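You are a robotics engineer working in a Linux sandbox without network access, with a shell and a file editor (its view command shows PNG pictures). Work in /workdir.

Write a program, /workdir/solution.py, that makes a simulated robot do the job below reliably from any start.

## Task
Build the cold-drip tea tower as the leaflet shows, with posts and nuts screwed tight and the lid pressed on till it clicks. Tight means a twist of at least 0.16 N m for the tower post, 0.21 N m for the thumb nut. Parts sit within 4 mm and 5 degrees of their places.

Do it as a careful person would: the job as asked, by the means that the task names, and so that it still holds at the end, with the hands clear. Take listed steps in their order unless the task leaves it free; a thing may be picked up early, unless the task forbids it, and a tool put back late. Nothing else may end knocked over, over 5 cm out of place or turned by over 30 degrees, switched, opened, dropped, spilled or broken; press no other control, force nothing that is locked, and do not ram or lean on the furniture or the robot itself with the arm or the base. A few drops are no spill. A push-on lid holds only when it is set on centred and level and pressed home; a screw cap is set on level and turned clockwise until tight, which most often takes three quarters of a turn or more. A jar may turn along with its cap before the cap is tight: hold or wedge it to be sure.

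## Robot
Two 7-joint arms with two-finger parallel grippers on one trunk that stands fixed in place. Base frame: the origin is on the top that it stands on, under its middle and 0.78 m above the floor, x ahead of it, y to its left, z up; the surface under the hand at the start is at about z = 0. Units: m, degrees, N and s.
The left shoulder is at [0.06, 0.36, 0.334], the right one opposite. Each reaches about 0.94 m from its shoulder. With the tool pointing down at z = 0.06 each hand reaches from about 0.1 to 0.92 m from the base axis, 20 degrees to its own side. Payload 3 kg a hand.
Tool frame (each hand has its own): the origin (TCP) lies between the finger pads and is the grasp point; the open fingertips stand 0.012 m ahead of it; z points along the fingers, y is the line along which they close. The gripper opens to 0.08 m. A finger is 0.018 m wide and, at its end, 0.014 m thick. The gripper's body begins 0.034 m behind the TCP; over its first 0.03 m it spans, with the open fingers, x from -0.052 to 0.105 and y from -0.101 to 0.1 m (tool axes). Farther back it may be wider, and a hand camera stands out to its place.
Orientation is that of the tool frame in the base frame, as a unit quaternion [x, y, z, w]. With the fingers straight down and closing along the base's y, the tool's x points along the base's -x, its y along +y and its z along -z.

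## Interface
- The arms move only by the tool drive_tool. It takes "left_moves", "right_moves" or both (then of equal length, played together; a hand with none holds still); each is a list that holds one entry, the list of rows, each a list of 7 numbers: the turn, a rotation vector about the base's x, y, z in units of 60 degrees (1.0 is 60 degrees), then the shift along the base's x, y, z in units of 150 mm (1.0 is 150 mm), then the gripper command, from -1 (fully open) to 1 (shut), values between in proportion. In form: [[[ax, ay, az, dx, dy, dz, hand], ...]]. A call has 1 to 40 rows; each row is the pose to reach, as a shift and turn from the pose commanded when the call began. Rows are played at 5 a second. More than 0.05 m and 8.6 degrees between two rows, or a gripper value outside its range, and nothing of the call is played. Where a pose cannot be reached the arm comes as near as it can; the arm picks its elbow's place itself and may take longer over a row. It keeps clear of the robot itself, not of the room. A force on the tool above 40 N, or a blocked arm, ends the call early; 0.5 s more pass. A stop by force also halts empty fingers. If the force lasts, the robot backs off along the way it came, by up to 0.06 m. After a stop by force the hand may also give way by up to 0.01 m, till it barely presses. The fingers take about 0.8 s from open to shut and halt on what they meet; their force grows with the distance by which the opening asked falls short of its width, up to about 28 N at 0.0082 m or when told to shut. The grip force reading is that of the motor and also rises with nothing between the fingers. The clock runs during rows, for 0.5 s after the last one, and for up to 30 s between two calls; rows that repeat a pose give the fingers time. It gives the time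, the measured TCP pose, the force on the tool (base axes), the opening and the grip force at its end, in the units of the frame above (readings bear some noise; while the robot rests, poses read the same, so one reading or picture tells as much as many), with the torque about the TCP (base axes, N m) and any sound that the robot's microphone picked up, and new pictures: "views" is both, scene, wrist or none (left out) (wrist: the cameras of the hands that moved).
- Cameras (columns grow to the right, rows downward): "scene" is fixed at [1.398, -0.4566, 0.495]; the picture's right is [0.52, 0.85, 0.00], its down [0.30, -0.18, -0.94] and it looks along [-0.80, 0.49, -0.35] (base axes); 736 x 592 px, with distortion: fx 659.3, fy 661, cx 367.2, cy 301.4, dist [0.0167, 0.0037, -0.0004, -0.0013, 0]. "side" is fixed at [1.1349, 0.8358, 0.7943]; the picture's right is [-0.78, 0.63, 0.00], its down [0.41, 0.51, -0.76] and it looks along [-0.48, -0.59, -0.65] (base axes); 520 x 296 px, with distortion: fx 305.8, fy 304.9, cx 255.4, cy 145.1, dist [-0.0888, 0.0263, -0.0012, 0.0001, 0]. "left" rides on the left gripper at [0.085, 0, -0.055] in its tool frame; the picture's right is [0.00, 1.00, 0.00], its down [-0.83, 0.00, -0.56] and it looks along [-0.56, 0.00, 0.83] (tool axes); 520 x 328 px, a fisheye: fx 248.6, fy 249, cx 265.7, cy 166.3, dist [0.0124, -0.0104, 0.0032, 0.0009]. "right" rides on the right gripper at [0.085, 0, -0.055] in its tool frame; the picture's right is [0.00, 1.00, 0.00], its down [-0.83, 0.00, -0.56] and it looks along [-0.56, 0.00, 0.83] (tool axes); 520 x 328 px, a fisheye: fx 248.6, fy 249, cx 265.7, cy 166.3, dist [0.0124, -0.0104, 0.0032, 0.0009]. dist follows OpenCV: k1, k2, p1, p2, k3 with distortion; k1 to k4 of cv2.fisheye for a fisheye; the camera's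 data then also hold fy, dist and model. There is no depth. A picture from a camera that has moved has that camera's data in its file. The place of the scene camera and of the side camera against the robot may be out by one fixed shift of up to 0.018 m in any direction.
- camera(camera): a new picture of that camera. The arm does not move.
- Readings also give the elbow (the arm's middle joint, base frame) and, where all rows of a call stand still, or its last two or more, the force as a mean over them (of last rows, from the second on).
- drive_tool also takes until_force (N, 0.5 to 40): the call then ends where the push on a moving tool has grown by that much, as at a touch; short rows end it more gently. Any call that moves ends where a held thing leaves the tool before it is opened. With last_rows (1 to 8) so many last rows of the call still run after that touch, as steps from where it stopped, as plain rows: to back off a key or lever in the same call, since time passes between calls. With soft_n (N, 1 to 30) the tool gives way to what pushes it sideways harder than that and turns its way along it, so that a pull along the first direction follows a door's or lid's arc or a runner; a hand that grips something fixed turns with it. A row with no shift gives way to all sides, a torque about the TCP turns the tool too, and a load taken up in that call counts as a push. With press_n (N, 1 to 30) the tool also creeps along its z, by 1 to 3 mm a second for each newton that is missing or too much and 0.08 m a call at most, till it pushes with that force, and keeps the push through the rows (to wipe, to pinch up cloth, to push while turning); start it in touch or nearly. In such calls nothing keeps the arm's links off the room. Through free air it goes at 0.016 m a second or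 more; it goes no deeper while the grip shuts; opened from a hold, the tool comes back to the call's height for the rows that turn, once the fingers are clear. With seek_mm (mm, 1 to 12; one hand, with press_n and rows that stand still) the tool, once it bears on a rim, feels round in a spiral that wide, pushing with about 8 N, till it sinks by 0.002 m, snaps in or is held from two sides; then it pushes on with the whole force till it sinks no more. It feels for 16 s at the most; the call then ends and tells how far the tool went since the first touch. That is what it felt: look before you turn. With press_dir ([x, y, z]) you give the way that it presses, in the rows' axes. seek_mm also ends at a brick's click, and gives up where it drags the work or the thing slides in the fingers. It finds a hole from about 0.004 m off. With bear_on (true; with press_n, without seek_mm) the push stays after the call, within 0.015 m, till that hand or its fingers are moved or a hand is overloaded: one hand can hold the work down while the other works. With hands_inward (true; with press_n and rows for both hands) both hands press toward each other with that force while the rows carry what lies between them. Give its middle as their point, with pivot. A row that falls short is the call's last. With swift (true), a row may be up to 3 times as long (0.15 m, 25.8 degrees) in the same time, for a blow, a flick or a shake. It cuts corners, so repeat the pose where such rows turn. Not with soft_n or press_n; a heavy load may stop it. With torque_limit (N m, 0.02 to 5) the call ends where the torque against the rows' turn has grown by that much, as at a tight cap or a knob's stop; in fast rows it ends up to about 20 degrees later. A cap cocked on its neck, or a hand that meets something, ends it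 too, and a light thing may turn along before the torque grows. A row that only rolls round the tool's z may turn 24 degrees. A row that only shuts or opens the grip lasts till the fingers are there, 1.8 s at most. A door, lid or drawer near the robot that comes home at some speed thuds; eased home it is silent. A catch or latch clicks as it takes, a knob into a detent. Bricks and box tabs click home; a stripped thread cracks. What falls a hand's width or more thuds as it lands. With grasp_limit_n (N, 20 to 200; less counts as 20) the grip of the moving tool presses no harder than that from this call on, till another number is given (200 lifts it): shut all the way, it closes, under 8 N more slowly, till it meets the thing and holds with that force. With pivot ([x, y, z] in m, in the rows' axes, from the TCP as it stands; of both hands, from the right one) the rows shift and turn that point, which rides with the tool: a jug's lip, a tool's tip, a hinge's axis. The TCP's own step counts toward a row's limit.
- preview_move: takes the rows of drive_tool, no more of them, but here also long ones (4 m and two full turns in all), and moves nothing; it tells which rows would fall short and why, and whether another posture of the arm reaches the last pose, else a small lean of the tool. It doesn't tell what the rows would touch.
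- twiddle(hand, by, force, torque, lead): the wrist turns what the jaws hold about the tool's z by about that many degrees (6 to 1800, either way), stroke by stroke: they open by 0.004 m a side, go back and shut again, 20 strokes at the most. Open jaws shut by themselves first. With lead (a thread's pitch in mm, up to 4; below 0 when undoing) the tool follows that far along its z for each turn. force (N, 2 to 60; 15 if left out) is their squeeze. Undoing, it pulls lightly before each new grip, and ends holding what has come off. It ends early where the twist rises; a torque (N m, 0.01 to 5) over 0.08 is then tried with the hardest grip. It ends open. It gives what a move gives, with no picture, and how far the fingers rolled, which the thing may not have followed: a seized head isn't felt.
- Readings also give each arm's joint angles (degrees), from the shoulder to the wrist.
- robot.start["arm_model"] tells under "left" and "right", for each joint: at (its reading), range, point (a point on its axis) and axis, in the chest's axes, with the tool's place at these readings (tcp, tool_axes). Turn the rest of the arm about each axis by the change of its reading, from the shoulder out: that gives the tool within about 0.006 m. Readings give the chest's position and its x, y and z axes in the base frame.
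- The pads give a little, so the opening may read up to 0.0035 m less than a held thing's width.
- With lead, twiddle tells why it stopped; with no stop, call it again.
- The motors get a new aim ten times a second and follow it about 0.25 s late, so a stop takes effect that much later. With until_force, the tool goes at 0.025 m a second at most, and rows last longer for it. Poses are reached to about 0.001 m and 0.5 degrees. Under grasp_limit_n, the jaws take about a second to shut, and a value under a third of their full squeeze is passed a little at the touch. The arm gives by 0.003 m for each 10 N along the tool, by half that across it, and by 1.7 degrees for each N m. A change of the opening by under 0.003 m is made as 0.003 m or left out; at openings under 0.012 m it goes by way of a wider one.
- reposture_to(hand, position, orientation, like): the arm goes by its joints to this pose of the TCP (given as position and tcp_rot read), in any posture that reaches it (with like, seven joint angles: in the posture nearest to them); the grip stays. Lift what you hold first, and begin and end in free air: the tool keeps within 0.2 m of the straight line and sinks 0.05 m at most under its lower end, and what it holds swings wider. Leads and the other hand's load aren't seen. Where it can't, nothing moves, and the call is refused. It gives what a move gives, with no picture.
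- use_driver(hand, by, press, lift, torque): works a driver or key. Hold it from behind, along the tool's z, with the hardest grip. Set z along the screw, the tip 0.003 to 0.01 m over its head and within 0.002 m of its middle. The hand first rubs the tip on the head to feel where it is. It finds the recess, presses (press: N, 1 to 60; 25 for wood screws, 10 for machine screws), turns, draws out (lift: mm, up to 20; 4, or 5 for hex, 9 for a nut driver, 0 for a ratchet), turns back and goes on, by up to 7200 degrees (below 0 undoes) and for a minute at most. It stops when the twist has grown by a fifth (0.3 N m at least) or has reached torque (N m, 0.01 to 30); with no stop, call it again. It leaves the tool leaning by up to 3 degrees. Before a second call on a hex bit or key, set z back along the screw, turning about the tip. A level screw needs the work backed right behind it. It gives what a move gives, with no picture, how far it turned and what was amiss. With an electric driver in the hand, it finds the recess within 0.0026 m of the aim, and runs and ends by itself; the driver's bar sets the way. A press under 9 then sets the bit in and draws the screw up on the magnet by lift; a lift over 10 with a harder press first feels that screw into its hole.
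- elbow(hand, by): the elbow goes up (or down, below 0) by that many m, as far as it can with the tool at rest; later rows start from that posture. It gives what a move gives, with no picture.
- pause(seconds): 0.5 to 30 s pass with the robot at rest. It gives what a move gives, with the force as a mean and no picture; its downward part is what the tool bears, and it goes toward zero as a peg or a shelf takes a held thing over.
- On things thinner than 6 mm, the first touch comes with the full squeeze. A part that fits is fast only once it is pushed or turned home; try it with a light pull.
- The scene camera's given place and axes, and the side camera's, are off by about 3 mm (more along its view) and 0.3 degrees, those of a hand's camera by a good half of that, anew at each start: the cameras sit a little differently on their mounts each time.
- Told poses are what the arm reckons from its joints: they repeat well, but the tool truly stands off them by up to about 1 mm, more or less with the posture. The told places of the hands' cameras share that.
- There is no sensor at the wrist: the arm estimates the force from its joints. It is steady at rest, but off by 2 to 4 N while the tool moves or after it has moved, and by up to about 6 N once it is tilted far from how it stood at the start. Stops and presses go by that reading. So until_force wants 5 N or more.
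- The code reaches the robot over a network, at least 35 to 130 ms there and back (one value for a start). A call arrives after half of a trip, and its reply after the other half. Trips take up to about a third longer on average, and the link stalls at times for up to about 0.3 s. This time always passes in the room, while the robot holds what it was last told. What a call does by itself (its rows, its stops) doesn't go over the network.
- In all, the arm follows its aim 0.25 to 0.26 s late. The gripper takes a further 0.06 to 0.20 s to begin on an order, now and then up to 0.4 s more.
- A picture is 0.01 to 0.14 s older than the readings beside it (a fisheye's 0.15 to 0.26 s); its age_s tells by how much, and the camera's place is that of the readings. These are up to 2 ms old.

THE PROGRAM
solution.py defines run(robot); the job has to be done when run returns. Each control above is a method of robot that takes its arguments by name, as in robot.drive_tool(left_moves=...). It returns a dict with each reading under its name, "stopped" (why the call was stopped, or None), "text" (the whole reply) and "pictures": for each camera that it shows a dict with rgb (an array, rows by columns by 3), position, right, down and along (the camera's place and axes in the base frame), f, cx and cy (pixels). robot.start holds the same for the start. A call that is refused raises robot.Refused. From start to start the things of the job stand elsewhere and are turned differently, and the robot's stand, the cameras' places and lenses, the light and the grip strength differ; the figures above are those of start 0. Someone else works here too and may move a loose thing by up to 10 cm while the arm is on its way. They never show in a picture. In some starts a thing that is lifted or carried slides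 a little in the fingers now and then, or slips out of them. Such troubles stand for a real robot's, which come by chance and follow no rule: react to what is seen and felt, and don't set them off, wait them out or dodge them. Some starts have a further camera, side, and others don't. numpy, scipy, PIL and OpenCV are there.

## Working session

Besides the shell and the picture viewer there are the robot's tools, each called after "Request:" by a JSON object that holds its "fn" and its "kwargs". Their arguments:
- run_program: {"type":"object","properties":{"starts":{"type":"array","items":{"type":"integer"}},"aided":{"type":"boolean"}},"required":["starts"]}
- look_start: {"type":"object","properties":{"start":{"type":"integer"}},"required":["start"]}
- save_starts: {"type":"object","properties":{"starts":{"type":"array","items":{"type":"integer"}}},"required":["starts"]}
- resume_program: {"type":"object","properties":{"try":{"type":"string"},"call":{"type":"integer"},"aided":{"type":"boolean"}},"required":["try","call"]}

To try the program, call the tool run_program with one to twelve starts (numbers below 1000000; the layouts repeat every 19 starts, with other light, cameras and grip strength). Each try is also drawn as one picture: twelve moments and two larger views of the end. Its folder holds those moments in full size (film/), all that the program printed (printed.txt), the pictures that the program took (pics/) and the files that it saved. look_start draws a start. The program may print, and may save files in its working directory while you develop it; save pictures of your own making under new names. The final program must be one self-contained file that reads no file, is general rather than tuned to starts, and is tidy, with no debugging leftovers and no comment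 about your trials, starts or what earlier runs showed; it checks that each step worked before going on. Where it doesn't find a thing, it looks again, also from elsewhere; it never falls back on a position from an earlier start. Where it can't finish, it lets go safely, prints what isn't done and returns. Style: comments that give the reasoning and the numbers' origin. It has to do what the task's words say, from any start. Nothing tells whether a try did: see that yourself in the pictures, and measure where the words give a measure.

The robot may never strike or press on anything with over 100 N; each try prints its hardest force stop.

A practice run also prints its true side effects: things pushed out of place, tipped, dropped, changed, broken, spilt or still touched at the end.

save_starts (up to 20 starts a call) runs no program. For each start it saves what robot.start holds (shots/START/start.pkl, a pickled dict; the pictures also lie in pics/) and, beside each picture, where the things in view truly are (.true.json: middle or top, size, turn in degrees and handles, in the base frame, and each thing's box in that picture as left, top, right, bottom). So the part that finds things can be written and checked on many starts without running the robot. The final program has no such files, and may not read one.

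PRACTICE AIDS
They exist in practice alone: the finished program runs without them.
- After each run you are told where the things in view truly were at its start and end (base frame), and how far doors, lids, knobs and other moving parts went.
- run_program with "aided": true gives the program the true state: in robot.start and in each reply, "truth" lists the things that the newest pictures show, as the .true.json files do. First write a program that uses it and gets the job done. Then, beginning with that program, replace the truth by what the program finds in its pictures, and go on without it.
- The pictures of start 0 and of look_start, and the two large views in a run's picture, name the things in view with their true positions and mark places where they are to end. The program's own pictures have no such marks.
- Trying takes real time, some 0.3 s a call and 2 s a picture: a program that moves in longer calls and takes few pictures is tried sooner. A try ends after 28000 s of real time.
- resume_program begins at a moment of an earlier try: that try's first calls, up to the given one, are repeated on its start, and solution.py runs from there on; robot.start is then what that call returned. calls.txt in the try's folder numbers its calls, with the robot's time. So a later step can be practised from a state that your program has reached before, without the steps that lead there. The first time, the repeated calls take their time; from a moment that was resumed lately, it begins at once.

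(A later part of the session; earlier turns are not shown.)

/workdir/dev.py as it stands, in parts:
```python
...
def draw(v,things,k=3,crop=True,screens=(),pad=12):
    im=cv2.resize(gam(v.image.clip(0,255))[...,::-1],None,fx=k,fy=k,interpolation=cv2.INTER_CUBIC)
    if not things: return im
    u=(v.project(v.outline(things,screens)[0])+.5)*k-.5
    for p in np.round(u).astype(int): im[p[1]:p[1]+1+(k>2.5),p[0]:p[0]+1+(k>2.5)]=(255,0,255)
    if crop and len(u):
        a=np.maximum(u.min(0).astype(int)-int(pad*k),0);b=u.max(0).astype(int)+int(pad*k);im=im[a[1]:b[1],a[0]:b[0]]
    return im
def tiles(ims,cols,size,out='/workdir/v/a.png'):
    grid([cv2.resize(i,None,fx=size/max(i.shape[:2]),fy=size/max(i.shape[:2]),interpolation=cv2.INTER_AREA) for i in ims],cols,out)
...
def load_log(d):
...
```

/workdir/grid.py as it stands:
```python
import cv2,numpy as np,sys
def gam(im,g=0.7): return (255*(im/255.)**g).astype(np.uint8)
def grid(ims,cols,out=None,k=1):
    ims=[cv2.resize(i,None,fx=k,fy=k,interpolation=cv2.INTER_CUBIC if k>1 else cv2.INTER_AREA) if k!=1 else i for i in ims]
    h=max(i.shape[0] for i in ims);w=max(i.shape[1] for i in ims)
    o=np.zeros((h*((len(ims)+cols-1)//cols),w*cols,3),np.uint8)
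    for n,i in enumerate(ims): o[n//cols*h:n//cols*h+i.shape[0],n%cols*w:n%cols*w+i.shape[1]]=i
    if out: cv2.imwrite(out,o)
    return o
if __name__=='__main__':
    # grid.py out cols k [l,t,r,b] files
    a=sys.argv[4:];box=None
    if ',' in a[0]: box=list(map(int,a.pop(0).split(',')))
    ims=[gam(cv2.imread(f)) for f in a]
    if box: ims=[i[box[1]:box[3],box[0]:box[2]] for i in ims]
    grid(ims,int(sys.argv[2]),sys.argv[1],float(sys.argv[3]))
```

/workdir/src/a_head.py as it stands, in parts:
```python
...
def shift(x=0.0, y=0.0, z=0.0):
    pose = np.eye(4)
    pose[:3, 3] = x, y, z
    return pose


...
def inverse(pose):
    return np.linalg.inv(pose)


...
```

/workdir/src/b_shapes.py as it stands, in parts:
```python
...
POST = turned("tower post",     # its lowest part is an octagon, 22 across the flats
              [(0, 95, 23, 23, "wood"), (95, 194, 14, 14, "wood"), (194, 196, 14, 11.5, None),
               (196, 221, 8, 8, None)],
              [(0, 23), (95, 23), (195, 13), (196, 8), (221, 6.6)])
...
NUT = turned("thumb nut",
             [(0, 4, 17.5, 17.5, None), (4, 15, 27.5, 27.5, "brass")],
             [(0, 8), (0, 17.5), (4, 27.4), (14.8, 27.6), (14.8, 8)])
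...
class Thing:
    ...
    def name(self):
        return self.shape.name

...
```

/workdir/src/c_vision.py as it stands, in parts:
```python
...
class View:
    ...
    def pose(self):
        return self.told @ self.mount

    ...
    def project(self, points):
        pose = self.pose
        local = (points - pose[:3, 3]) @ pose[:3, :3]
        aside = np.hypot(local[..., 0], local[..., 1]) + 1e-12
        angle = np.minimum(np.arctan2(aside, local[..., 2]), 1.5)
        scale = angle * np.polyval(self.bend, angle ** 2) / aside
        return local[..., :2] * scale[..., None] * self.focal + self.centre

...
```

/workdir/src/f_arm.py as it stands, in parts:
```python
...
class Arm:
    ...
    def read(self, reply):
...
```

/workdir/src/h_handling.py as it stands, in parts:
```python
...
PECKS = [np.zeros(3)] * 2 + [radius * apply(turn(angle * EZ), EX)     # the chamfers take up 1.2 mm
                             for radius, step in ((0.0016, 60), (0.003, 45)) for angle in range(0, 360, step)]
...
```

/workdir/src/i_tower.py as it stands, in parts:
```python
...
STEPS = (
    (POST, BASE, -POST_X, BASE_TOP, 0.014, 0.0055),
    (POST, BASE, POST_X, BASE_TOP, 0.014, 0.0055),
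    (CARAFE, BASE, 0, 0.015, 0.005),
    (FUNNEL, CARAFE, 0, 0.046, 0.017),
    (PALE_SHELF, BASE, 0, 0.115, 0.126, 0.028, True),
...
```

Request:
{"fn": "run_program", "kwargs": {"starts": [14,0], "aided": true}}

```text
start 14: the program ran to its end; ended at 315 s after 153 calls; force stops 0; side effects: none; picture: runs/024_start14/film.png
truly, at the start (base frame, m): tower base middle [0.72, 0.195, 0.017], turned 90.0 degrees; pale shelf middle [0.71, 0.467, 0.018], turned -80.0 degrees; dark shelf middle [0.582, 0.532, 0.015], turned 95.0 degrees; tea carafe middle [0.543, 0.162, 0.031], turned 17.0 degrees; steel funnel middle [0.658, -0.235, 0.014], turned 59.0 degrees; leaf chamber middle [0.604, -0.023, 0.036], turned -7.0 degrees; filter stone middle [0.68, -0.123, 0.019], turned -128.0 degrees; drip spreader middle [0.801, -0.107, 0.009], turned -134.0 degrees; water tank middle [0.534, 0.054, 0.06], turned 90.0 degrees; tower post middle [0.533, -0.161, 0.115], turned 90.0 degrees; thumb nut middle [0.557, 0.331, 0.008], turned -59.0 degrees; tower post middle [0.533, -0.106, 0.115], turned 90.0 degrees; thumb nut middle [0.716, -0.003, 0.008], turned -73.0 degrees; tank lid middle [0.773, -0.227, 0.016], turned 86.0 degrees; teapot lid middle [0.347, 0.281, 0.116], turned 150.0 degrees; leaflet middle [0.322, -0.211, 0.133], turned 92.0 degrees
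truly, at the end (base frame, m): tower base middle [0.72, 0.195, 0.017], turned 90.0 degrees; pale shelf middle [0.71, 0.467, 0.018], turned -80.0 degrees; dark shelf middle [0.582, 0.532, 0.015], turned 95.0 degrees; tea carafe middle [0.543, 0.162, 0.031], turned 17.0 degrees; steel funnel middle [0.658, -0.235, 0.014], turned 59.0 degrees; leaf chamber middle [0.604, -0.023, 0.036], turned -7.0 degrees; filter stone middle [0.68, -0.123, 0.019], turned -128.0 degrees; drip spreader middle [0.801, -0.107, 0.009], turned -134.0 degrees; water tank middle [0.534, 0.055, 0.06], turned 88.0 degrees; tower post middle [0.533, -0.161, 0.115], turned 90.0 degrees; thumb nut middle [0.557, 0.331, 0.008], turned -59.0 degrees; tower post middle [0.533, -0.106, 0.115], turned 90.0 degrees; thumb nut middle [0.716, -0.003, 0.008], turned -73.0 degrees; tank lid middle [0.534, 0.055, 0.12], turned 42.0 degrees; parts block middle [0.534, -0.051, 0.017], turned 90.0 degrees; steel beaker middle [0.272, 0.06, 0.053], turned 90.0 degrees
real 288 s 12, 0)] snap
T press 0.1331 0.3 [(0.06, 0), (0.12, 0)] snap
T grip 0.1347 0.3 [(0.06, 0), (0.12, 1)] snap
T up 0.1422 -1.6 [(0.068, 1), (0.128, 1)] snap
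T down 0.1347 -0.1 [(0.06, 0), (0.12, 0)] snap

start 0: the program ran to its end; ended at 297 s after 129 calls; force stops 0; side effects: none; picture: runs/024_start0/film.png
truly, at the start (base frame, m): tower base middle [0.569, 0.23, 0.017], turned 91.0 degrees; pale shelf middle [0.666, 0.594, 0.014], turned -83.0 degrees; dark shelf middle [0.545, 0.492, 0.018], turned 103.0 degrees; tea carafe middle [0.692, 0.027, 0.031], turned -177.0 degrees; steel funnel middle [0.667, -0.207, 0.014], turned -31.0 degrees; leaf chamber middle [0.588, 0.089, 0.027], turned -62.0 degrees; filter stone middle [0.513, -0.256, 0.019], turned -36.0 degrees; drip spreader middle [0.729, 0.145, 0.009], turned -107.0 degrees; water tank middle [0.43, 0.118, 0.052], turned 12.0 degrees; tower post middle [0.52, -0.16, 0.115], turned 90.0 degrees; thumb nut middle [0.713, 0.357, 0.008], turned 61.0 degrees; tower post middle [0.52, -0.105, 0.115], turned 90.0 degrees; thumb nut middle [0.683, 0.233, 0.008], turned -174.0 degrees; tank lid middle [0.713, -0.1, 0.016], turned 147.0 degrees; leaflet middle [0.344, -0.212, 0.133], turned 96.0 degrees; teapot lid middle [0.297, 0.332, 0.116], turned 150.0 degrees
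truly, at the end (base frame, m): tower base middle [0.569, 0.23, 0.017], turned 91.0 degrees; pale shelf middle [0.666, 0.594, 0.014], turned -83.0 degrees; dark shelf middle [0.545, 0.492, 0.018], turned 103.0 degrees; tea carafe middle [0.692, 0.027, 0.031], turned -177.0 degrees; steel funnel middle [0.667, -0.207, 0.014], turned -31.0 degrees; leaf chamber middle [0.588, 0.089, 0.027], turned -62.0 degrees; filter stone middle [0.513, -0.256, 0.019], turned -36.0 degrees; drip spreader middle [0.729, 0.145, 0.009], turned -107.0 degrees; water tank middle [0.429, 0.118, 0.052], turned 12.0 degrees; tower post middle [0.52, -0.16, 0.115], turned 90.0 degrees; thumb nut middle [0.713, 0.357, 0.008], turned 61.0 degrees; tower post middle [0.52, -0.105, 0.115], turned 90.0 degrees; thumb nut middle [0.683, 0.233, 0.008], turned -174.0 degrees; tank lid middle [0.43, 0.119, 0.113], turned -89.0 degrees; parts block middle [0.52, -0.05, 0.017], turned 90.0 degrees; steel beaker middle [0.222, 0.11, 0.053], turned 90.0 degrees
real 272 s ] snap
T press 0.1272 0.2 [(0.052, 2), (0.113, 2)] snap
T grip 0.1272 -0.1 [(0.052, 0), (0.113, 0)] snap
T up 0.1343 -1.9 [(0.059, 0), (0.121, 0)] snap
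T down 0.1274 0.1 [(0.052, 0), (0.113, 0)] snap
```

```bash
cd /workdir && for s in 14 0; do grep -v '^  #' runs/024_start$s/log.txt | cut -c1-120; done
```

```text
#50 survey base 76; leafl 60 T60; teapo 0; shelf 86 T2; sprea 86; shelf 83 T13; nut 82; funne 82; caraf 78; stone 78; bo
#50 PICK probe tank lid [ 0.773 -0.227  0.016] right pitch0 h29 cost1.7
the tank lid is not where it was
#94 EXAMINE tank lid [ 0.736 -0.311  0.015] T0 m0.71 -> T0 m0.76 (T177 m0.30) err[ 0.2 -0.9 -0.4] trueT0
#94 survey base 76; leafl 53 T60; teapo 0; shelf 84 T2; shelf 83 T12; funne 79; bowl 77; caraf 77; nut 77; sprea 77; blo
#94 PICK probe tank lid [ 0.737 -0.312  0.016] right pitch0 h29 cost1.7
T set 0.1359 3.9 [(0.06, 1), (0.122, 2)] 
T free 0.1932 -0.7 [(0.06, 0), (0.121, 0)] 
T over 0.1373 -0.6 [(0.06, 0), (0.121, 0)] 
T 0 0.1372 -0.5 [(0.06, 0), (0.121, 0)] 
T 1 0.1363 -0.8 [(0.06, 0), (0.121, 0)] 
T 2 0.1352 -0.5 [(0.06, 0), (0.121, 0)] 
T 3 0.1342 -0.6 [(0.06, 0), (0.121, 0)] 
T 4 0.134 1.9 [(0.06, 0), (0.121, 0)] 
T 5 0.1339 3.9 [(0.06, 0), (0.121, 0)] 
T 6 0.1339 5.3 [(0.06, 0), (0.121, 0)] 
T 7 0.1335 6.2 [(0.06, 0), (0.121, 1)] 
T 8 0.1334 6.9 [(0.06, 0), (0.121, 2)] 
T 9 0.1333 8.9 [(0.06, 0), (0.121, 2)] 
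T 10 0.1327 11.3 [(0.06, 0), (0.12, 1)] snap
T off 0.1378 -0.7 [(0.06, 0), (0.12, 0)] snap
T press 0.1331 0.3 [(0.06, 0), (0.12, 0)] snap
T grip 0.1347 0.3 [(0.06, 0), (0.12, 1)] snap
T up 0.1422 -1.6 [(0.068, 1), (0.128, 1)] snap
T down 0.1347 -0.1 [(0.06, 0), (0.12, 0)] snap
#59 EXAMINE leaf chamber [0.394 0.529 0.036] T0 m0.28 -> T72 m0.19 (T36 m0.12) err[-211.1  451.1    1.9] trueT46
#67 EXAMINE leaf chamber [0.588 0.09  0.028] T45 m0.65 -> T46 m0.70 (T139 m0.27) err[-0.1  0.7  0.6] trueT46
#67 survey base 62; leafl 61 T60; teapo 0; sprea 88; shelf 87 T17; shelf 83; tank 82; block 80; funne 78; caraf 77; bowl
#67 PICK probe tank lid [ 0.712 -0.099  0.016] right pitch0 h29 cost1.8
T set 0.127 4.7 [(0.052, 1), (0.114, 2)] 
T free 0.1842 -1.1 [(0.052, 0), (0.113, 0)] 
T over 0.1298 0.1 [(0.052, 0), (0.113, 0)] 
T 0 0.1287 0.0 [(0.052, 0), (0.113, 0)] 
T 1 0.1276 -0.1 [(0.052, 0), (0.113, 0)] 
T 2 0.1268 1.2 [(0.052, 0), (0.113, 0)] snap
T off 0.1295 -0.9 [(0.052, 0), (0.113, 0)] snap
T press 0.1272 0.2 [(0.052, 2), (0.113, 2)] snap
T grip 0.1272 -0.1 [(0.052, 0), (0.113, 0)] snap
T up 0.1343 -1.9 [(0.059, 0), (0.121, 0)] snap
T down 0.1274 0.1 [(0.052, 0), (0.113, 0)] snap
```

```bash
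cd /workdir; f=runs/022_start4/log.txt; awk '/#676 PICK/,/#771 survey/' $f | cut -c1-130 | grep -v "run_down tower base" ; echo ...;  awk '/#771 PICK/,/#1085 PICK/' $f | cut -c1-130 | grep -v "run_down tower base\|tank lid"; echo; awk '/#1085 PICK/,/#1248 PICK/' $f | cut -c1-130
```

```text
#676 PICK fit_next thumb nut [0.52  0.22  0.007] left pitch0 h15 cost2.6
  #679 v175 pick thumb nut m0.68/0.23 d[-0.7 -0.6  0.3] T0.0 err[-0.7 -0.6 -0.2] trueT0 
  #681 v176 pick thumb nut m0.73/0.12 d[0.3 0.3 0.7] T0.0 err[-0.5 -0.3  0.5] trueT0 
  #686 v177 hold thumb nut m0.75 slip[ 0.7 -0.2 -0.8] piv[ 0.   0.2 -0. ] err[0.7 0.6 1.3] trueT0 
  #689 v178 hold thumb nut m0.66 slip[0.8 0.4 0.2] piv[0. 1. 0.] err[-1.5 -0.5  1.9] trueT0 
  #691 v179 hold thumb nut m0.61 slip[ 0.6 -0.3 -0.4] piv[ 0.   0.3 -0. ] err[-2.  -1.4  1.3] trueT1 
  #691 v179 check_load tower base m0.67/0.45 d[ 0.2 -0.   0.4] T0.1 err[-0.6 -1.3  0.4] trueT0 
  #694 v180 hold thumb nut m0.56 slip[-0.1  0.1 -0.4] piv[ 0.   0.1 -0. ] err[-2.1 -0.6  1.7] trueT2 
  #694 v180 check_load tower base m0.67/0.44 d[-0.   0.1  0.6] T0.1 err[-0.6 -1.2  0.6] trueT0 
  #698 v181 hold thumb nut m0.55 slip[0.2 0.3 0.4] piv[ 0. -0.  0.] err[-2.  -0.3  1.8] trueT2 
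  #698 v181 check_load tower base m0.66/0.42 d[-0.5  0.3  0.5] T0.1 err[-1.  -0.9  0.5] trueT0 
  #702 v182 hold thumb nut m0.53 slip[ 0.   0.  -0.2] piv[ 0.  0. -0.] err[-2.3 -1.3  1.5] trueT1 
  #702 v182 check_load tower base m0.65/0.43 d[ 0.1 -0.2  0.5] T0.1 err[-0.9 -1.1  0.5] trueT0 
  #706 v183 hold thumb nut m0.54 slip[-0.3 -0.2  0.1] piv[ 0. -0. -0.] err[-1.9 -1.3  1.5] trueT1 
  #706 v183 check_load tower base m0.66/0.43 d[ 0.1 -0.   0.4] T0.1 err[-0.8 -1.1  0.4] trueT0 
  #710 v184 hold thumb nut m0.55 slip[ 0.2  0.  -0. ] piv[ 0. -0. -0.] err[-2.1 -0.6  1.6] trueT2 
  #710 v184 check_load tower base m0.65/0.42 d[ 0.2 -0.2  0.5] T0.1 err[-0.6 -1.3  0.5] trueT0 
  #714 v185 hold thumb nut m0.58 slip[-0.2  0.1  0.2] piv[ 0.   1.3 -0. ] err[-1.8 -0.6  1.8] trueT0 
  #714 v185 check_load tower base m0.63/0.40 d[-0.4  0.4  0.7] T0.0 err[-0.9 -1.   0.7] trueT0 
  #718 v186 inspect tower base m0.73/0.50 d[ 0.7 -0.4 -0.3] T0.0 err[-0.3 -1.4 -0.3] trueT0 
  #718 v186 inspect thumb nut m0.72/0.15 d[-0.   1.3  0.6] T0.7 err[0.2 0.7 0.3] trueT0 
  #736 v189 inspect tower base m0.63/0.40 d[-0.3 -0.4  0.4] T0.1 err[-0.8 -1.2  0.4] trueT0 
  #736 v189 inspect thumb nut m0.69/0.08 d[-0.2  0.8  6.6] T0.2 err[-0.6  0.4  1.5] trueT0 
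  #738 v190 inspect tower base m0.62/0.39 d[ 0.  -0.1  0.2] T0.1 err[-0.7 -1.3  0.2] trueT0 
  #738 v190 inspect thumb nut m0.72/0.11 d[-0.1  0.9  6.4] T0.2 err[-0.4  0.4  1.2] trueT0 
Setback: the thumb nut is not seen in its place.
#771 survey base 62; leafl 25 T60; teapo 0; block 92; bowl 73; bowl 71; bowl 70; tank 51 T67; lid 47; beake 23
...
  #807 v212 inspect tower base m0.54/0.43 d[0.5 0.1 0.2] T0.0 err[-0.1 -1.2  0.2] trueT0 
  #807 v212 inspect thumb nut m0.58/0.04 d[-0.5  0.5  5.6] T0.2 err[-0.2 -0.8  0.3] trueT0 
  #809 v213 inspect tower base m0.60/0.40 d[-0.3  0.   0.5] T0.1 err[-0.4 -1.2  0.5] trueT0 
  #809 v213 inspect thumb nut m0.49/0.08 d[ 0.3 -0.2  3.7] T0.3 err[ 0.6 -1.6 -1.3] trueT0 
  #864 v215 inspect tower base m0.57/0.45 d[-0.   0.1 -0.1] T0.0 err[-0.2 -1.  -0.1] trueT0 
  #864 v215 inspect thumb nut m0.63/0.09 d[-0.9  0.2  4.9] T0.5 err[-1.5 -0.8  1.3] trueT0 
  #866 v216 inspect tower base m0.64/0.41 d[-0.2 -0.1  0.4] T0.1 err[-0.3 -1.1  0.4] trueT0 
  #866 v216 inspect thumb nut m0.68/0.07 d[-0.6  0.9  3.7] T0.2 err[-0.9 -0.3  0.6] trueT0 
  #921 v218 inspect tower base m0.60/0.41 d[0.3 0.  0.4] T0.0 err[-0.6 -0.3  0.4] trueT0 
  #921 v218 inspect thumb nut m0.64/0.08 d[-0.7 -0.1  2.9] T0.4 err[-0.3 -0.4  0.8] trueT0 
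Setback: the thumb nut does not get tight.
#1002 EXAMINE water tank [ 0.517 -0.138  0.036] T67 m0.31 -> T67 m0.69 (T113 m0.34) err[-1.   0.   0.3] trueT67
#1002 survey base 60; leafl 56 T60; teapo 0; block 87; bowl 74; bowl 72; bowl 71; lid 62; beake 28; tank 69 T67
  #1016 v237 inspect tower base m0.65/0.40 d[0.5 0.7 0.4] T0.0 err[-0.5  0.1  0.4] trueT0 
  #1016 v237 inspect thumb nut m0.64/0.07 d[-0.6 -0.7  1.6] T1.1 err[-1.1 -0.4  1.5] trueT0 
  #1070 v239 inspect tower base m0.66/0.42 d[0.1 0.1 0.4] T0.1 err[-0.7 -1.1  0.4] trueT0 
  #1070 v239 inspect thumb nut m0.63/0.17 d[-0.8  0.2  0.9] T1.0 err[-1.3  0.1  0.8] trueT0 
#1085 PICK fit_next water tank [ 0.517 -0.138  0.036] right pitch90 h65 cost9.2

#1085 PICK fit_next water tank [ 0.517 -0.138  0.036] right pitch90 h65 cost9.2
  #1089 v240 pick water tank m0.77/0.50 d[0.2 0.8 0.4] T67.1 err[-0.7  0.6  0.8] trueT67 
  #1091 v241 pick water tank m0.80/0.51 d[ 0.1  0.2 -0.2] T67.2 err[-0.7  0.7  0.6] trueT67 
  #1096 v242 hold water tank m0.73 slip[-1.1  0.6  0.7] piv[-0.  -0.2  0.5] err[-0.3  0.9 -0.5] trueT68 
  #1099 v243 hold water tank m0.76 slip[-0.5  0.4 -0.4] piv[-0.   0.   0.3] err[-0.3 -0.4 -0. ] trueT0 
  #1101 v244 hold water tank m0.73 slip[-0.1  0.   0.3] piv[ 0.   0.2 -0. ] err[-0.1 -1.1 -0.5] trueT1 
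  #1101 v244 check_load tower base m0.00/0.00 d[0. 0. 0.] T0.0 err[-0.7 -1.1  0. ] trueT0 FAIL
Setback: the tower base is not where it was.
  #1102 v245 hold water tank m0.73 slip[-0.   0.1 -0.1] piv[ 0. -0. -0.] err[-0.2 -1.1 -0.5] trueT1 
#1138 survey base 66; leafl 38 T60; teapo 0; block 93; lid 77; bowl 74; bowl 71; bowl 70; tank 57 T69; beake 24
#1138 PICK fit_next water tank [ 0.517 -0.14   0.035] right pitch90 h65 cost9.2
  #1142 v260 pick water tank m0.79/0.52 d[0.4 0.5 0. ] T68.8 err[-0.1  0.9  0.5] trueT69 
  #1144 v261 pick water tank m0.81/0.50 d[0.  0.  0.3] T68.8 err[-0.1  0.9  0.8] trueT69 
  #1149 v262 hold water tank m0.72 slip[-0.6  0.3  0.7] piv[ 0.  0. -0.] err[-0.4 -0.   0.1] trueT69 
  #1152 v263 hold water tank m0.76 slip[-0.5  0.7 -0.5] piv[-0.  -0.3 -0. ] err[-0.5 -0.8 -0.2] trueT0 
  #1154 v264 hold water tank m0.73 slip[0.  0.  0.1] piv[0.  0.3 0.2] err[-0.7 -0.6 -0.4] trueT0 
  #1154 v264 check_load tower base m0.00/0.00 d[0. 0. 0.] T0.0 err[-1.4 -1.   0. ] trueT0 FAIL
Setback: the tower base is not where it was.
  #1155 v265 hold water tank m0.73 slip[-0. -0.  0.] piv[0. 0. 0.] err[-0.7 -0.6 -0.4] trueT0 
#1190 survey base 66; leafl 30 T60; teapo 0; block 92; lid 74; bowl 72; bowl 70; bowl 68; tank 59 T69; beake 23
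#1190 PICK fit_next water tank [ 0.517 -0.142  0.035] left pitch65 h96 cost7.5
  #1193 v280 pick water tank m0.69/0.36 d[0.5 0.8 0.6] T69.8 err[-0.2 -0.3  0.2] trueT69 
  #1195 v281 pick water tank m0.71/0.37 d[-0.2  0.  -0. ] T69.5 err[-0.4 -0.2  0.4] trueT69 
  #1201 v282 hold water tank m0.41 slip[-2.9  0.2  5.8] piv[ 0.1  0.1 -0.2] err[ 0.2 -0.8 -3.3] trueT75 
  #1204 v283 hold water tank m0.60 slip[ 1.3 -0.2  0.7] piv[-0.1 -1.2  0.3] err[-0.8  1.  -0.4] trueT1 
  #1206 v284 hold water tank m0.61 slip[-0.4 -0.   0.2] piv[-0.   0.1  0. ] err[-1.2  1.1 -0.2] trueT0 
  #1206 v284 check_load tower base m0.67/0.38 d[-0.1  0.9  0.1] T0.0 err[-1.   0.3  0.1] trueT0 
  #1209 v285 hold water tank m0.63 slip[ 0.1 -0.   0.1] piv[-0.  -0.   0.1] err[-1.3  0.7 -0. ] trueT0 
  #1209 v285 check_load tower base m0.58/0.40 d[-0.9  0.2 -0. ] T0.0 err[-1.9  0.5 -0. ] trueT0 
  #1212 v286 inspect tower base m0.46/0.24 d[-1.8  0.2 -0. ] T0.0 err[-3.7  0.7 -0. ] trueT0 
  #1212 v286 inspect water tank m0.52/0.67 d[0. 0. 0.] T0.0 err[-4.7  0.7 -0. ] trueT0 FAIL
  #1215 v287 inspect tower base m0.46/0.24 d[-0.  0. -0.] T0.0 err[-3.7  0.7 -0. ] trueT0 
  #1215 v287 inspect water tank m0.70/0.52 d[ 5.3 -1.1  0.1] T0.7 err[0.4 0.2 0.1] trueT0 
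Setback: the water tank is not seen in its place.
#1246 survey base 46; leafl 62 T60; teapo 0; block 93; bowl 74; bowl 73; bowl 69; lid 62; beake 27; tank 26
  #1248 v301 inspect tower base m0.67/0.45 d[0.4 0.1 0.4] T0.1 err[-0.7 -0.7  0.4] trueT0 
  #1248 v301 inspect water tank m0.63/0.22 d[0.9 0.4 0.1] T0.2 err[-0.5 -0.2  0.5] trueT0 
#1248 PICK fit_next tank lid [ 0.52  -0.021  0.016] left pitch0 h29 cost1.8
```

```bash
cd /workdir && cat sp.py; python sp.py 022_start4 719 736 q; python sp.py 022_start4 808 866 | cut -c1-120
```

```text
"""sp.py run a b [fields]: compact spy lines"""
import sys,re
d,a,b=sys.argv[1],int(sys.argv[2]),int(sys.argv[3]);opt=sys.argv[4] if len(sys.argv)>4 else ''
for l in open(f'/workdir/runs/{d}/spy.txt'):
    m=re.match(r'#(\d+) t(\d+) (\S+) (.) (\[.*?\]) F(\[.*?\]) T(\[.*?\]) w(\S+) g(\S+) q(\[.*?\]) ?(.*)',l)
    if not m or not a<=int(m[1])<=b: continue
    if 'l' not in opt and m[3].startswith(('look','travel')): continue
    p,F,T=(eval(m[k]) for k in(5,6,7))
    ex=re.sub(r"['{}]",'',m[11]);ex=re.sub(r'stopped: .stopped in (row \d+) .*?: (.{0,30}).*?", stopped in row.*?: ".*?"',r'STOP \1 \2',ex)[:130]
    print(m[1],'<'.join(x[:8] for x in m[3].split('<')[:2]),m[4],'%.1f %.1f %.1f'%tuple(1000*x for x in p),'F%.0f,%.0f,%.0f'%tuple(F),'T%.2f'%T[2],'w%.1f'%(1000*float(m[8])),'g%.0f'%float(m[9]),m[10].replace(' ','') if 'q' in opt else '',ex)
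719 set_fing<reach_fo l 664.3 191.4 309.4 F-0,-0,1 T0.05 w57.5 g0 [-3,16,20,102,-5,64,-109] 
720 take_pos<travel l 664.3 190.6 289.0 F-0,-0,1 T0.16 w57.5 g0 [16,16,0,104,0,60,78] 
721 move<reach_fo l 664.2 190.3 289.1 F0,-0,1 T0.11 w57.5 g0 [16,16,0,104,0,60,79] 
722 lower<reach_fo l 664.0 190.6 249.0 F0,1,2 T0.34 w57.5 g0 [15,18,0,107,0,55,78] 
724 move<run_down l 664.1 190.7 250.7 F0,1,2 T0.32 w57.5 g0 [16,18,0,107,0,55,79] 
725 set_fing<grip l 664.0 190.7 250.5 F0,1,2 T0.32 w26.8 g24 [16,18,0,107,0,55,79] 
726 run_down<screw_ho l 663.6 191.5 249.5 F2,1,1 T0.17 w25.4 g24 [-13,21,32,106,-13,56,-163] 
727 set_fing<run_down l 663.0 190.7 249.6 F-1,-1,1 T0.14 w57.5 g0 [-13,21,32,106,-13,56,-163] 
728 run_down<screw_ho l 663.4 191.0 250.3 F0,-1,2 T-0.03 w57.5 g0 [16,18,-1,107,0,55,79] 
730 move<run_down l 663.3 190.9 248.7 F-0,-0,2 T-0.10 w57.5 g0 [16,18,-1,107,0,55,78] 
731 set_fing<grip l 663.4 190.9 248.7 F0,-0,2 T-0.08 w27.4 g24 [16,18,-1,107,0,55,78] 
732 run_down<screw_ho l 663.5 191.4 248.4 F-1,1,2 T0.08 w27.4 g24 [7,18,9,107,-4,55,-4] stopped: stopped in row 5 (left hand): the torque grew by the amount asked; the commanded pose is now the measured one, stopped in
733 set_fing<run_down l 663.5 191.4 248.4 F-1,-0,2 T0.05 w58.4 g0 [7,18,9,107,-4,55,-4] 
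734 set_fing<let_go l 663.4 191.7 248.6 F-1,0,2 T0.05 w70.4 g0 [7,18,9,107,-4,55,-4] 
735 move<let_go l 663.4 192.0 308.4 F-1,1,2 T0.17 w70.4 g0 [7,15,10,103,-3,63,-5] 
808 take_pos<travel l 663.9 190.8 302.3 F-2,2,2 T0.21 w70.4 g0  
810 set_fing<reach_fo l 663.9 190.7 302.3 F-2,2,2 T0.21 w46.4 g0  
811 take_pos<travel l 664.7 191.0 282.7 F-1,-1,2 T0.34 w46.4 g0  
812 move<reach_fo l 663.7 189.6 283.0 F-1,-1,2 T0.32 w46.4 g0  
813 lower<reach_fo l 664.4 191.4 241.8 F-1,1,2 T0.21 w46.4 g0  
814 set_fing<grip l 664.3 191.2 241.8 F-1,1,2 T0.21 w27.2 g24  
815 tighten<screw_ho l 664.2 191.2 241.8 F-1,1,2 T0.28 w27.2 g24  
816 tighten<screw_ho l 664.2 191.2 241.7 F-1,-1,1 T0.23 w27.2 g24  
817 tighten<screw_ho l 664.1 191.3 241.7 F-1,0,1 T0.28 w27.2 g24  
818 tighten<screw_ho l 664.3 191.1 241.7 F-2,2,3 T0.21 w27.2 g24  
819 tighten<screw_ho l 664.5 191.3 241.7 F-4,1,3 T0.28 w27.2 g24  
820 tighten<screw_ho l 664.1 191.3 241.6 F-1,1,1 T0.28 w27.2 g24  
821 set_fing<tighten l 665.1 190.6 241.5 F-0,0,1 T0.27 w46.2 g0  
822 move<tighten l 664.3 191.1 242.7 F0,-0,1 T0.17 w46.2 g0  
823 set_fing<grip l 664.3 191.3 242.7 F0,-0,2 T0.18 w27.4 g24  
824 tighten<screw_ho l 664.3 191.3 242.6 F-0,-0,2 T0.15 w27.4 g24  
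825 tighten<screw_ho l 664.3 191.3 242.6 F-1,-0,2 T0.05 w27.4 g24  
826 tighten<screw_ho l 664.2 191.3 242.6 F-1,0,3 T0.05 w27.4 g24  
827 tighten<screw_ho l 664.2 191.3 242.6 F0,-1,2 T0.19 w27.4 g24  
828 tighten<screw_ho l 664.1 191.3 242.5 F-1,0,1 T0.11 w27.4 g25  
829 tighten<screw_ho l 664.1 191.4 242.5 F-2,0,1 T0.12 w27.4 g24  
830 set_fing<tighten l 664.1 191.4 242.5 F-1,1,1 T0.12 w46.3 g0  
831 move<tighten l 664.7 189.9 243.0 F-1,1,2 T0.09 w46.3 g0  
832 set_fing<grip l 664.6 190.8 243.2 F-2,0,2 T0.15 w27.4 g24  
833 tighten<screw_ho l 664.5 190.8 243.2 F-2,-0,1 T-0.14 w27.4 g24  
834 tighten<screw_ho l 664.3 190.8 243.1 F-1,-0,2 T0.14 w27.4 g24  
835 tighten<screw_ho l 664.4 190.8 243.1 F-5,1,3 T0.12 w27.4 g24  
836 tighten<screw_ho l 664.4 190.8 243.1 F-5,2,3 T0.08 w27.4 g24  
837 tighten<screw_ho l 664.3 190.9 243.1 F-4,0,3 T0.22 w27.4 g24  
838 tighten<screw_ho l 664.2 190.9 243.1 F-5,1,3 T0.24 w27.4 g24  
839 set_fing<tighten l 664.1 191.0 242.9 F-1,-0,2 T0.21 w46.3 g0  
840 move<tighten l 665.9 189.8 242.3 F-1,-0,2 T-0.02 w46.3 g0  
841 set_fing<grip l 664.7 189.5 241.7 F-4,-0,2 T0.03 w27.2 g24  
842 tighten<screw_ho l 664.6 189.5 241.7 F-4,-1,2 T0.14 w27.2 g25  
843 tighten<screw_ho l 665.1 189.6 241.8 F-5,-0,2 T0.22 w27.2 g24  
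844 tighten<screw_ho l 664.5 189.6 241.7 F-5,1,2 T0.18 w27.2 g24  
845 tighten<screw_ho l 664.3 189.8 241.7 F-6,-0,3 T0.19 w27.2 g24  
846 tighten<screw_ho l 664.5 189.9 241.8 F-6,1,2 T0.00 w27.2 g24  
847 tighten<screw_ho l 665.6 190.1 242.1 F-6,3,5 T0.07 w27.2 g24  
848 set_fing<tighten l 665.0 190.3 241.5 F-1,0,2 T0.17 w46.1 g0  
849 move<tighten l 665.7 189.8 242.6 F-1,0,2 T0.04 w46.1 g0  
850 set_fing<let_go l 665.7 189.6 242.5 F-0,0,2 T0.06 w58.1 g0  
851 move<let_go l 665.8 188.9 301.9 F-0,0,2 T0.08 w58.1 g0  
852 set_fing<reach_fo l 665.9 188.9 302.1 F-1,0,2 T0.05 w58.1 g0  
853 take_pos<travel l 664.3 190.9 282.5 F-0,0,2 T0.16 w58.1 g0  
854 move<reach_fo l 664.3 191.0 282.6 F0,0,2 T0.14 w58.1 g0  
855 lower<reach_fo l 664.4 189.7 242.7 F1,-1,2 T0.23 w58.1 g0  
857 move<run_down l 664.1 191.2 241.5 F1,-1,1 T0.17 w58.1 g0  
858 set_fing<grip l 664.1 191.1 241.5 F1,-1,2 T0.18 w25.4 g24  
859 run_down<screw_ho l 665.1 191.4 240.6 F2,3,2 T0.13 w25.4 g24  
860 set_fing<run_down l 664.4 190.4 241.4 F-1,0,2 T0.25 w57.5 g0  
861 run_down<screw_ho l 664.7 190.7 241.7 F-1,-0,1 T0.09 w57.5 g0  
862 set_fing<let_go l 664.7 190.8 241.5 F-1,-0,1 T0.13 w69.5 g0  
863 move<let_go l 664.2 191.0 301.9 F-0,-0,2 T0.08 w69.5 g0  
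865 take_pos<travel l 664.4 191.2 301.3 F-1,0,1 T0.25 w69.5 g0  
```

```bash
cd /workdir && cat > pecks.py <<'E'
"""pecks.py 022: first relative error (hold - tower) in tool frame and number of pecks for each placing"""
import sys,re,glob,pickle,numpy as np,collections
R=collections.defaultdict(list)
for run in sys.argv[1:]:
  for d in sorted(glob.glob(f'/workdir/runs/{run}_*')):
    tools=[]
    with open(d+'/log.pkl','rb') as f:
        while True:
            try: tools.append(pickle.load(f)['tool'])
            except EOFError: break
    for blk in open(d+'/log.txt').read().split(' PICK ')[1:]:
        if not blk.startswith('fit_next'): continue
        m=re.findall(r'v(\d+) hold (\w+ \w+) m\S+ .*?err\[(.*?)\].*\n.*check_load tower base .*?err\[(.*?)\]',blk)
        if m:
            v,n,a,b=m[0];e=(np.fromstring(a,sep=' ')-np.fromstring(b,sep=' '))@tools[int(v)][:3,:3]
            R[n].append('%.1f,%.1f,%.1f'%tuple(e)+(f'/{len(m)-1}' if len(m)!=2 else ''))
for n in R: print(n,' '.join(R[n]))
E
python pecks.py 015 022
```

```text
tower post 1.1,0.7,-1.2/2 0.5,-0.1,-1.8 1.1,-0.6,-2.3/4 -0.5,0.2,-0.2 0.5,0.0,-1.6 0.3,-0.4,-0.7 0.3,-0.3,-1.3 1.8,0.4,-2.6 1.3,-0.2,-1.3 0.5,-0.1,-3.0 0.4,0.6,-0.8 0.0,0.4,-0.2 1.6,0.0,-1.7/2 1.2,-0.3,-2.1 0.3,-0.2,-1.9/2 0.4,0.5,-0.8
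tea carafe 0.7,-0.1,-0.4 -0.4,-0.3,0.1 -0.3,-0.2,-0.0 -0.5,-0.1,-0.3 -0.2,0.2,0.0 -0.8,-0.4,-0.4 0.7,0.5,0.1 -0.2,-0.7,-0.7
steel funnel 0.1,0.4,-0.1 1.0,0.1,0.1 0.9,-0.4,0.2 0.5,-0.7,-0.7 0.5,-0.6,-0.3 0.5,0.3,-0.8 0.6,0.0,-0.4 0.3,-0.3,-1.5
pale shelf 0.2,0.2,0.0 -0.4,1.0,0.3/0 -0.6,1.2,0.4 -0.1,0.7,0.4 0.2,0.1,0.9 -0.9,0.0,0.2 -1.0,0.7,-0.4 -0.1,1.2,-0.3
leaf chamber -0.1,-0.4,-0.4 -0.6,0.6,-1.0 -0.2,0.5,-0.6 -0.2,-0.8,-0.9 -0.6,-0.0,-0.2 0.2,0.2,-0.1 1.0,-0.5,-0.4
filter stone -0.4,0.3,0.6 0.1,-0.4,1.1 -0.2,0.1,0.5 -0.5,0.9,0.4 -0.2,0.4,-0.0 -0.7,1.3,1.3 -0.1,-0.2,-0.3
drip spreader 0.8,-0.1,-0.9 1.1,0.3,-0.8 0.3,-0.1,0.2 0.4,0.5,-1.3 1.0,0.6,-0.0 0.1,-0.4,-0.4 0.3,-0.8,-1.8
dark shelf 0.1,0.4,0.4 -1.4,0.7,0.2 -0.1,0.3,0.1 -0.1,-0.8,0.3 -1.4,-0.2,0.6 -0.8,0.3,1.0 -0.4,0.1,1.0
thumb nut 0.3,0.4,-0.5 0.9,-0.3,-0.6/2 1.1,-0.1,0.5 1.0,-0.6,-0.5/2 -0.3,0.1,-0.2 0.8,-0.2,-0.1/6 1.3,-0.4,-1.8/8 2.3,0.7,-1.6/6 2.6,0.2,-1.3/13 1.3,-0.6,-1.6/6 2.5,0.4,-1.2/10 1.2,0.7,-0.9/6 0.4,-0.6,-0.5/13 1.3,0.0,-0.7
water tank 0.6,-0.2,-0.6 1.2,0.7,-0.1 -0.7,0.3,-0.0 0.2,0.2,-0.2 0.0,0.5,-0.7 -0.5,0.0,0.6/0 -0.4,-0.4,0.7/0 0.6,0.5,-0.5 0.4,-2.2,0.4/2
tank lid 0.2,-0.0,0.7 1.5,-0.4,-0.4 -0.3,0.7,0.2 0.4,-0.7,-0.3 -0.3,0.5,-0.1 0.1,-0.6,-0.3/3 0.1,-0.6,-0.6
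```

```bash
cd /workdir && cat > t5.py <<'E'
from dev import *
for d in ('022_start4','022_start8','022_start12'):
    V=[v for v in load_log(d) if v.load and v.load.shape is NUT and 'check_load' in v.tag and 'fit_next' in v.tag];last=-9;o=[]
    for v in V:
        n=min((t for t in v.truth if t['name']=='thumb nut'),key=lambda t:np.linalg.norm(t['centre']-v.tool[:3,3]))
        p=min((t for t in v.truth if t['name']=='tower post'),key=lambda t:np.linalg.norm(t['centre']-v.tool[:3,3]))
        e=(np.array(n['centre'])-p['centre'])*1e3
        o.append(('\n' if v.n>last+1 else '')+'(%d,%d z%.1f/%d T%d)'%(round(e[0]),round(e[1]),v.tool[2,3]*1e3-200,n['centre'][2]*1e3-200,n['tilt']));last=v.n
    print(d,' '.join(o))
E
python t5.py
```

```text
022_start4 
(1,1 z67.3/59 T1) (0,2 z56.5/48 T8) 
(0,2 z68.0/60 T1) (0,1 z56.9/49 T1) (-1,2 z57.0/49 T1) (1,2 z56.9/49 T1) (0,3 z56.9/49 T1) (-1,2 z57.2/49 T1) (-2,2 z57.1/49 T1) (-1,0 z57.0/49 T1) (0,0 z50.5/42 T0) 
(1,1 z67.8/60 T1) (2,0 z56.8/49 T2) (1,0 z56.4/48 T2) (3,1 z56.8/49 T1) (3,3 z56.9/49 T1) (1,2 z57.0/49 T2) (0,0 z50.3/42 T0)
022_start8 
(0,0 z67.4/60 T1) (2,-1 z56.5/49 T1) (2,-1 z56.6/49 T1) (3,-1 z56.7/49 T1) (3,0 z56.7/49 T1) (1,0 z56.5/49 T1) (0,0 z55.4/48 T1) (1,-2 z56.6/49 T1) (3,-2 z56.5/49 T1) (5,-1 z56.7/49 T1) (4,1 z56.7/49 T1) (2,2 z56.6/49 T1) (0,1 z56.7/49 T1) (0,0 z50.0/42 T0) 
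(-2,1 z67.7/59 T1) (0,0 z51.2/42 T0)
022_start12 
(-2,-2 z67.7/59 T0) (-2,1 z57.1/49 T0) (-1,1 z57.0/49 T0) (1,0 z56.8/48 T0) (0,2 z57.3/49 T0) (-2,2 z57.3/49 T1) (-2,0 z57.1/49 T0) (-2,-1 z57.2/49 T1) (0,0 z50.9/42 T0) 
(2,-1 z67.8/60 T1) (3,0 z56.0/49 T1) (4,-1 z56.1/49 T1) (5,0 z56.0/49 T1) (4,1 z56.2/49 T1) (2,1 z55.9/49 T1) (0,0 z49.6/42 T0)
```

```bash
cd /workdir && cat > t5.py <<'E'
from dev import *
for d in ('022_start4','022_start8','022_start12','022_start14'):
    V=[v for v in load_log(d) if v.load and 'check_load' in v.tag and 'fit_next' in v.tag];last=-9;o=[];k=0
    for v in V:
        k=k+1 if v.n==last+1 else 0;last=v.n
        shape,under,x,z,*r=STEPS[len(v.tower)-1];g=next(p for p in v.tower if p.shape is under).pose@shift(x,0,z)
        e=(v.load.pose[:3,3]-g[:3,3]-(PECKS[k-1] if k else 0))*1e3
        if 0<k<5: o.append((shape.name.split()[-1][:3]+' ' if k==1 else '')+'%.1f,%.1f'%(e[0],e[1]))
    print(d,' '.join(o))
E
python t5.py; python sp.py 022_start8 537 556
```

```text
022_start4 pos -0.7,0.0 0.2,0.6 pos 0.4,-0.6 car 0.7,0.7 fun 0.3,-0.1 she 0.0,0.2 cha 0.3,0.3 sto -0.6,0.7 spr 0.1,0.3 she 0.6,-0.6 nut -0.1,0.7 nut 0.0,0.1 -0.2,0.2 -0.4,0.4 0.3,-0.1 nut 0.1,-0.3 -0.4,-0.1 0.0,-0.3 0.7,0.5 tan 0.9,0.5 lid 0.3,0.2 lid 0.7,-0.4
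022_start8 pos -0.1,2.1 1.6,-0.6 pos 0.9,0.6 car 0.1,-0.1 fun 0.1,-0.4 she -0.1,-0.2 cha -0.0,-0.3 sto -0.3,0.2 spr -0.2,-0.2 she 0.8,0.1 nut 0.2,-0.4 0.3,-0.4 0.2,-0.6 -0.1,-0.3 nut 0.4,-0.5 tan 0.3,0.8 0.4,0.9 lid -0.2,-0.0
022_start12 pos -0.2,-0.5 pos -0.4,1.3 car 0.3,0.0 fun 0.1,-0.0 she -0.2,-0.1 cha -0.7,-0.3 sto 0.0,0.5 spr 0.4,0.2 she 0.2,-0.2 nut -0.5,-0.1 0.1,0.3 0.3,-0.7 0.2,0.6 nut 0.4,0.3 0.6,-0.5 0.2,0.3 0.4,-0.4 tan 0.6,-0.5 lid 0.2,0.1
022_start14 pos 0.0,0.3 pos 1.1,0.5 car 0.7,0.2 fun 1.0,-0.2 she 0.1,-0.2 cha 0.1,0.2 sto 0.7,0.3 spr 0.0,-0.2 she 0.8,-0.1 nut 0.6,0.1 0.2,-0.6 0.4,0.3 0.4,-0.1 nut -0.2,-0.4 0.3,0.3 0.2,-0.5 0.7,-0.2 tan 0.3,0.4 lid -0.4,-0.2
537 take_pos<travel l 477.1 -20.7 647.6 F-2,-0,0 T-0.09 w25.4 g32  
539 move<carry_to l 478.7 -20.1 267.0 F-2,0,0 T-0.09 w25.4 g32  
541 move<carry_to l 479.4 -19.6 258.2 F-1,-0,-0 T0.07 w25.4 g32  
542 carry_to<set_down l 480.0 -20.6 256.5 F-1,-0,0 T0.04 w25.4 g32  STOP row 4 the force on the tool changed 
544 move<carry_to l 479.7 -20.2 262.3 F-2,1,0 T-0.03 w25.4 g32  
545 move<carry_to l 479.4 -20.4 259.3 F-2,-0,0 T0.18 w25.4 g32  
546 carry_to<set_down l 479.8 -21.0 256.6 F-2,1,1 T0.08 w25.4 g32  STOP row 4 the force on the tool changed 
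548 move<carry_to l 480.0 -20.5 262.4 F-2,1,-1 T-0.15 w25.4 g32  
549 move<carry_to l 481.2 -21.0 258.8 F-3,0,-1 T-0.08 w25.4 g32  
550 carry_to<set_down l 481.4 -21.2 256.7 F-1,-0,-0 T-0.03 w25.4 g32  STOP row 4 the force on the tool changed 
552 move<carry_to l 481.0 -21.0 262.1 F-1,-0,-1 T0.03 w25.4 g32  
553 move<carry_to l 480.3 -19.1 259.3 F-0,-1,1 T0.05 w25.4 g32  
554 carry_to<set_down l 480.8 -19.5 256.7 F-1,-0,1 T0.07 w25.4 g32  STOP row 4 the force on the tool changed 
556 move<carry_to l 480.7 -19.2 262.6 F-2,0,-2 T0.12 w25.4 g32  
```

```bash
cd /workdir; cat > t5.py <<'E'
from dev import *
ims=[]
for d in ('022_start4','022_start8'):
    V=[v for v in load_log(d) if v.load and v.load.shape is NUT and 'fit_next' in v.tag];n=0
    for v in V:
        if 'pick' in v.tag: hold=inverse(v.tool)@v.load.pose;n=0
        n+=1
        if n==3:
            t=Thing(NUT,v.tool@hold);ims.append(draw(v,[t,*[p for p in v.tower if p.shape is POST]],k=5,crop=False)[int(v.project(t.middle)[1]-50)*5:int(v.project(t.middle)[1]+80)*5,int(v.project(t.middle)[0]-50)*5:int(v.project(t.middle)[0]+50)*5])
tiles(ims,4,400)
E
python t5.py
```

```text
(no output)
```

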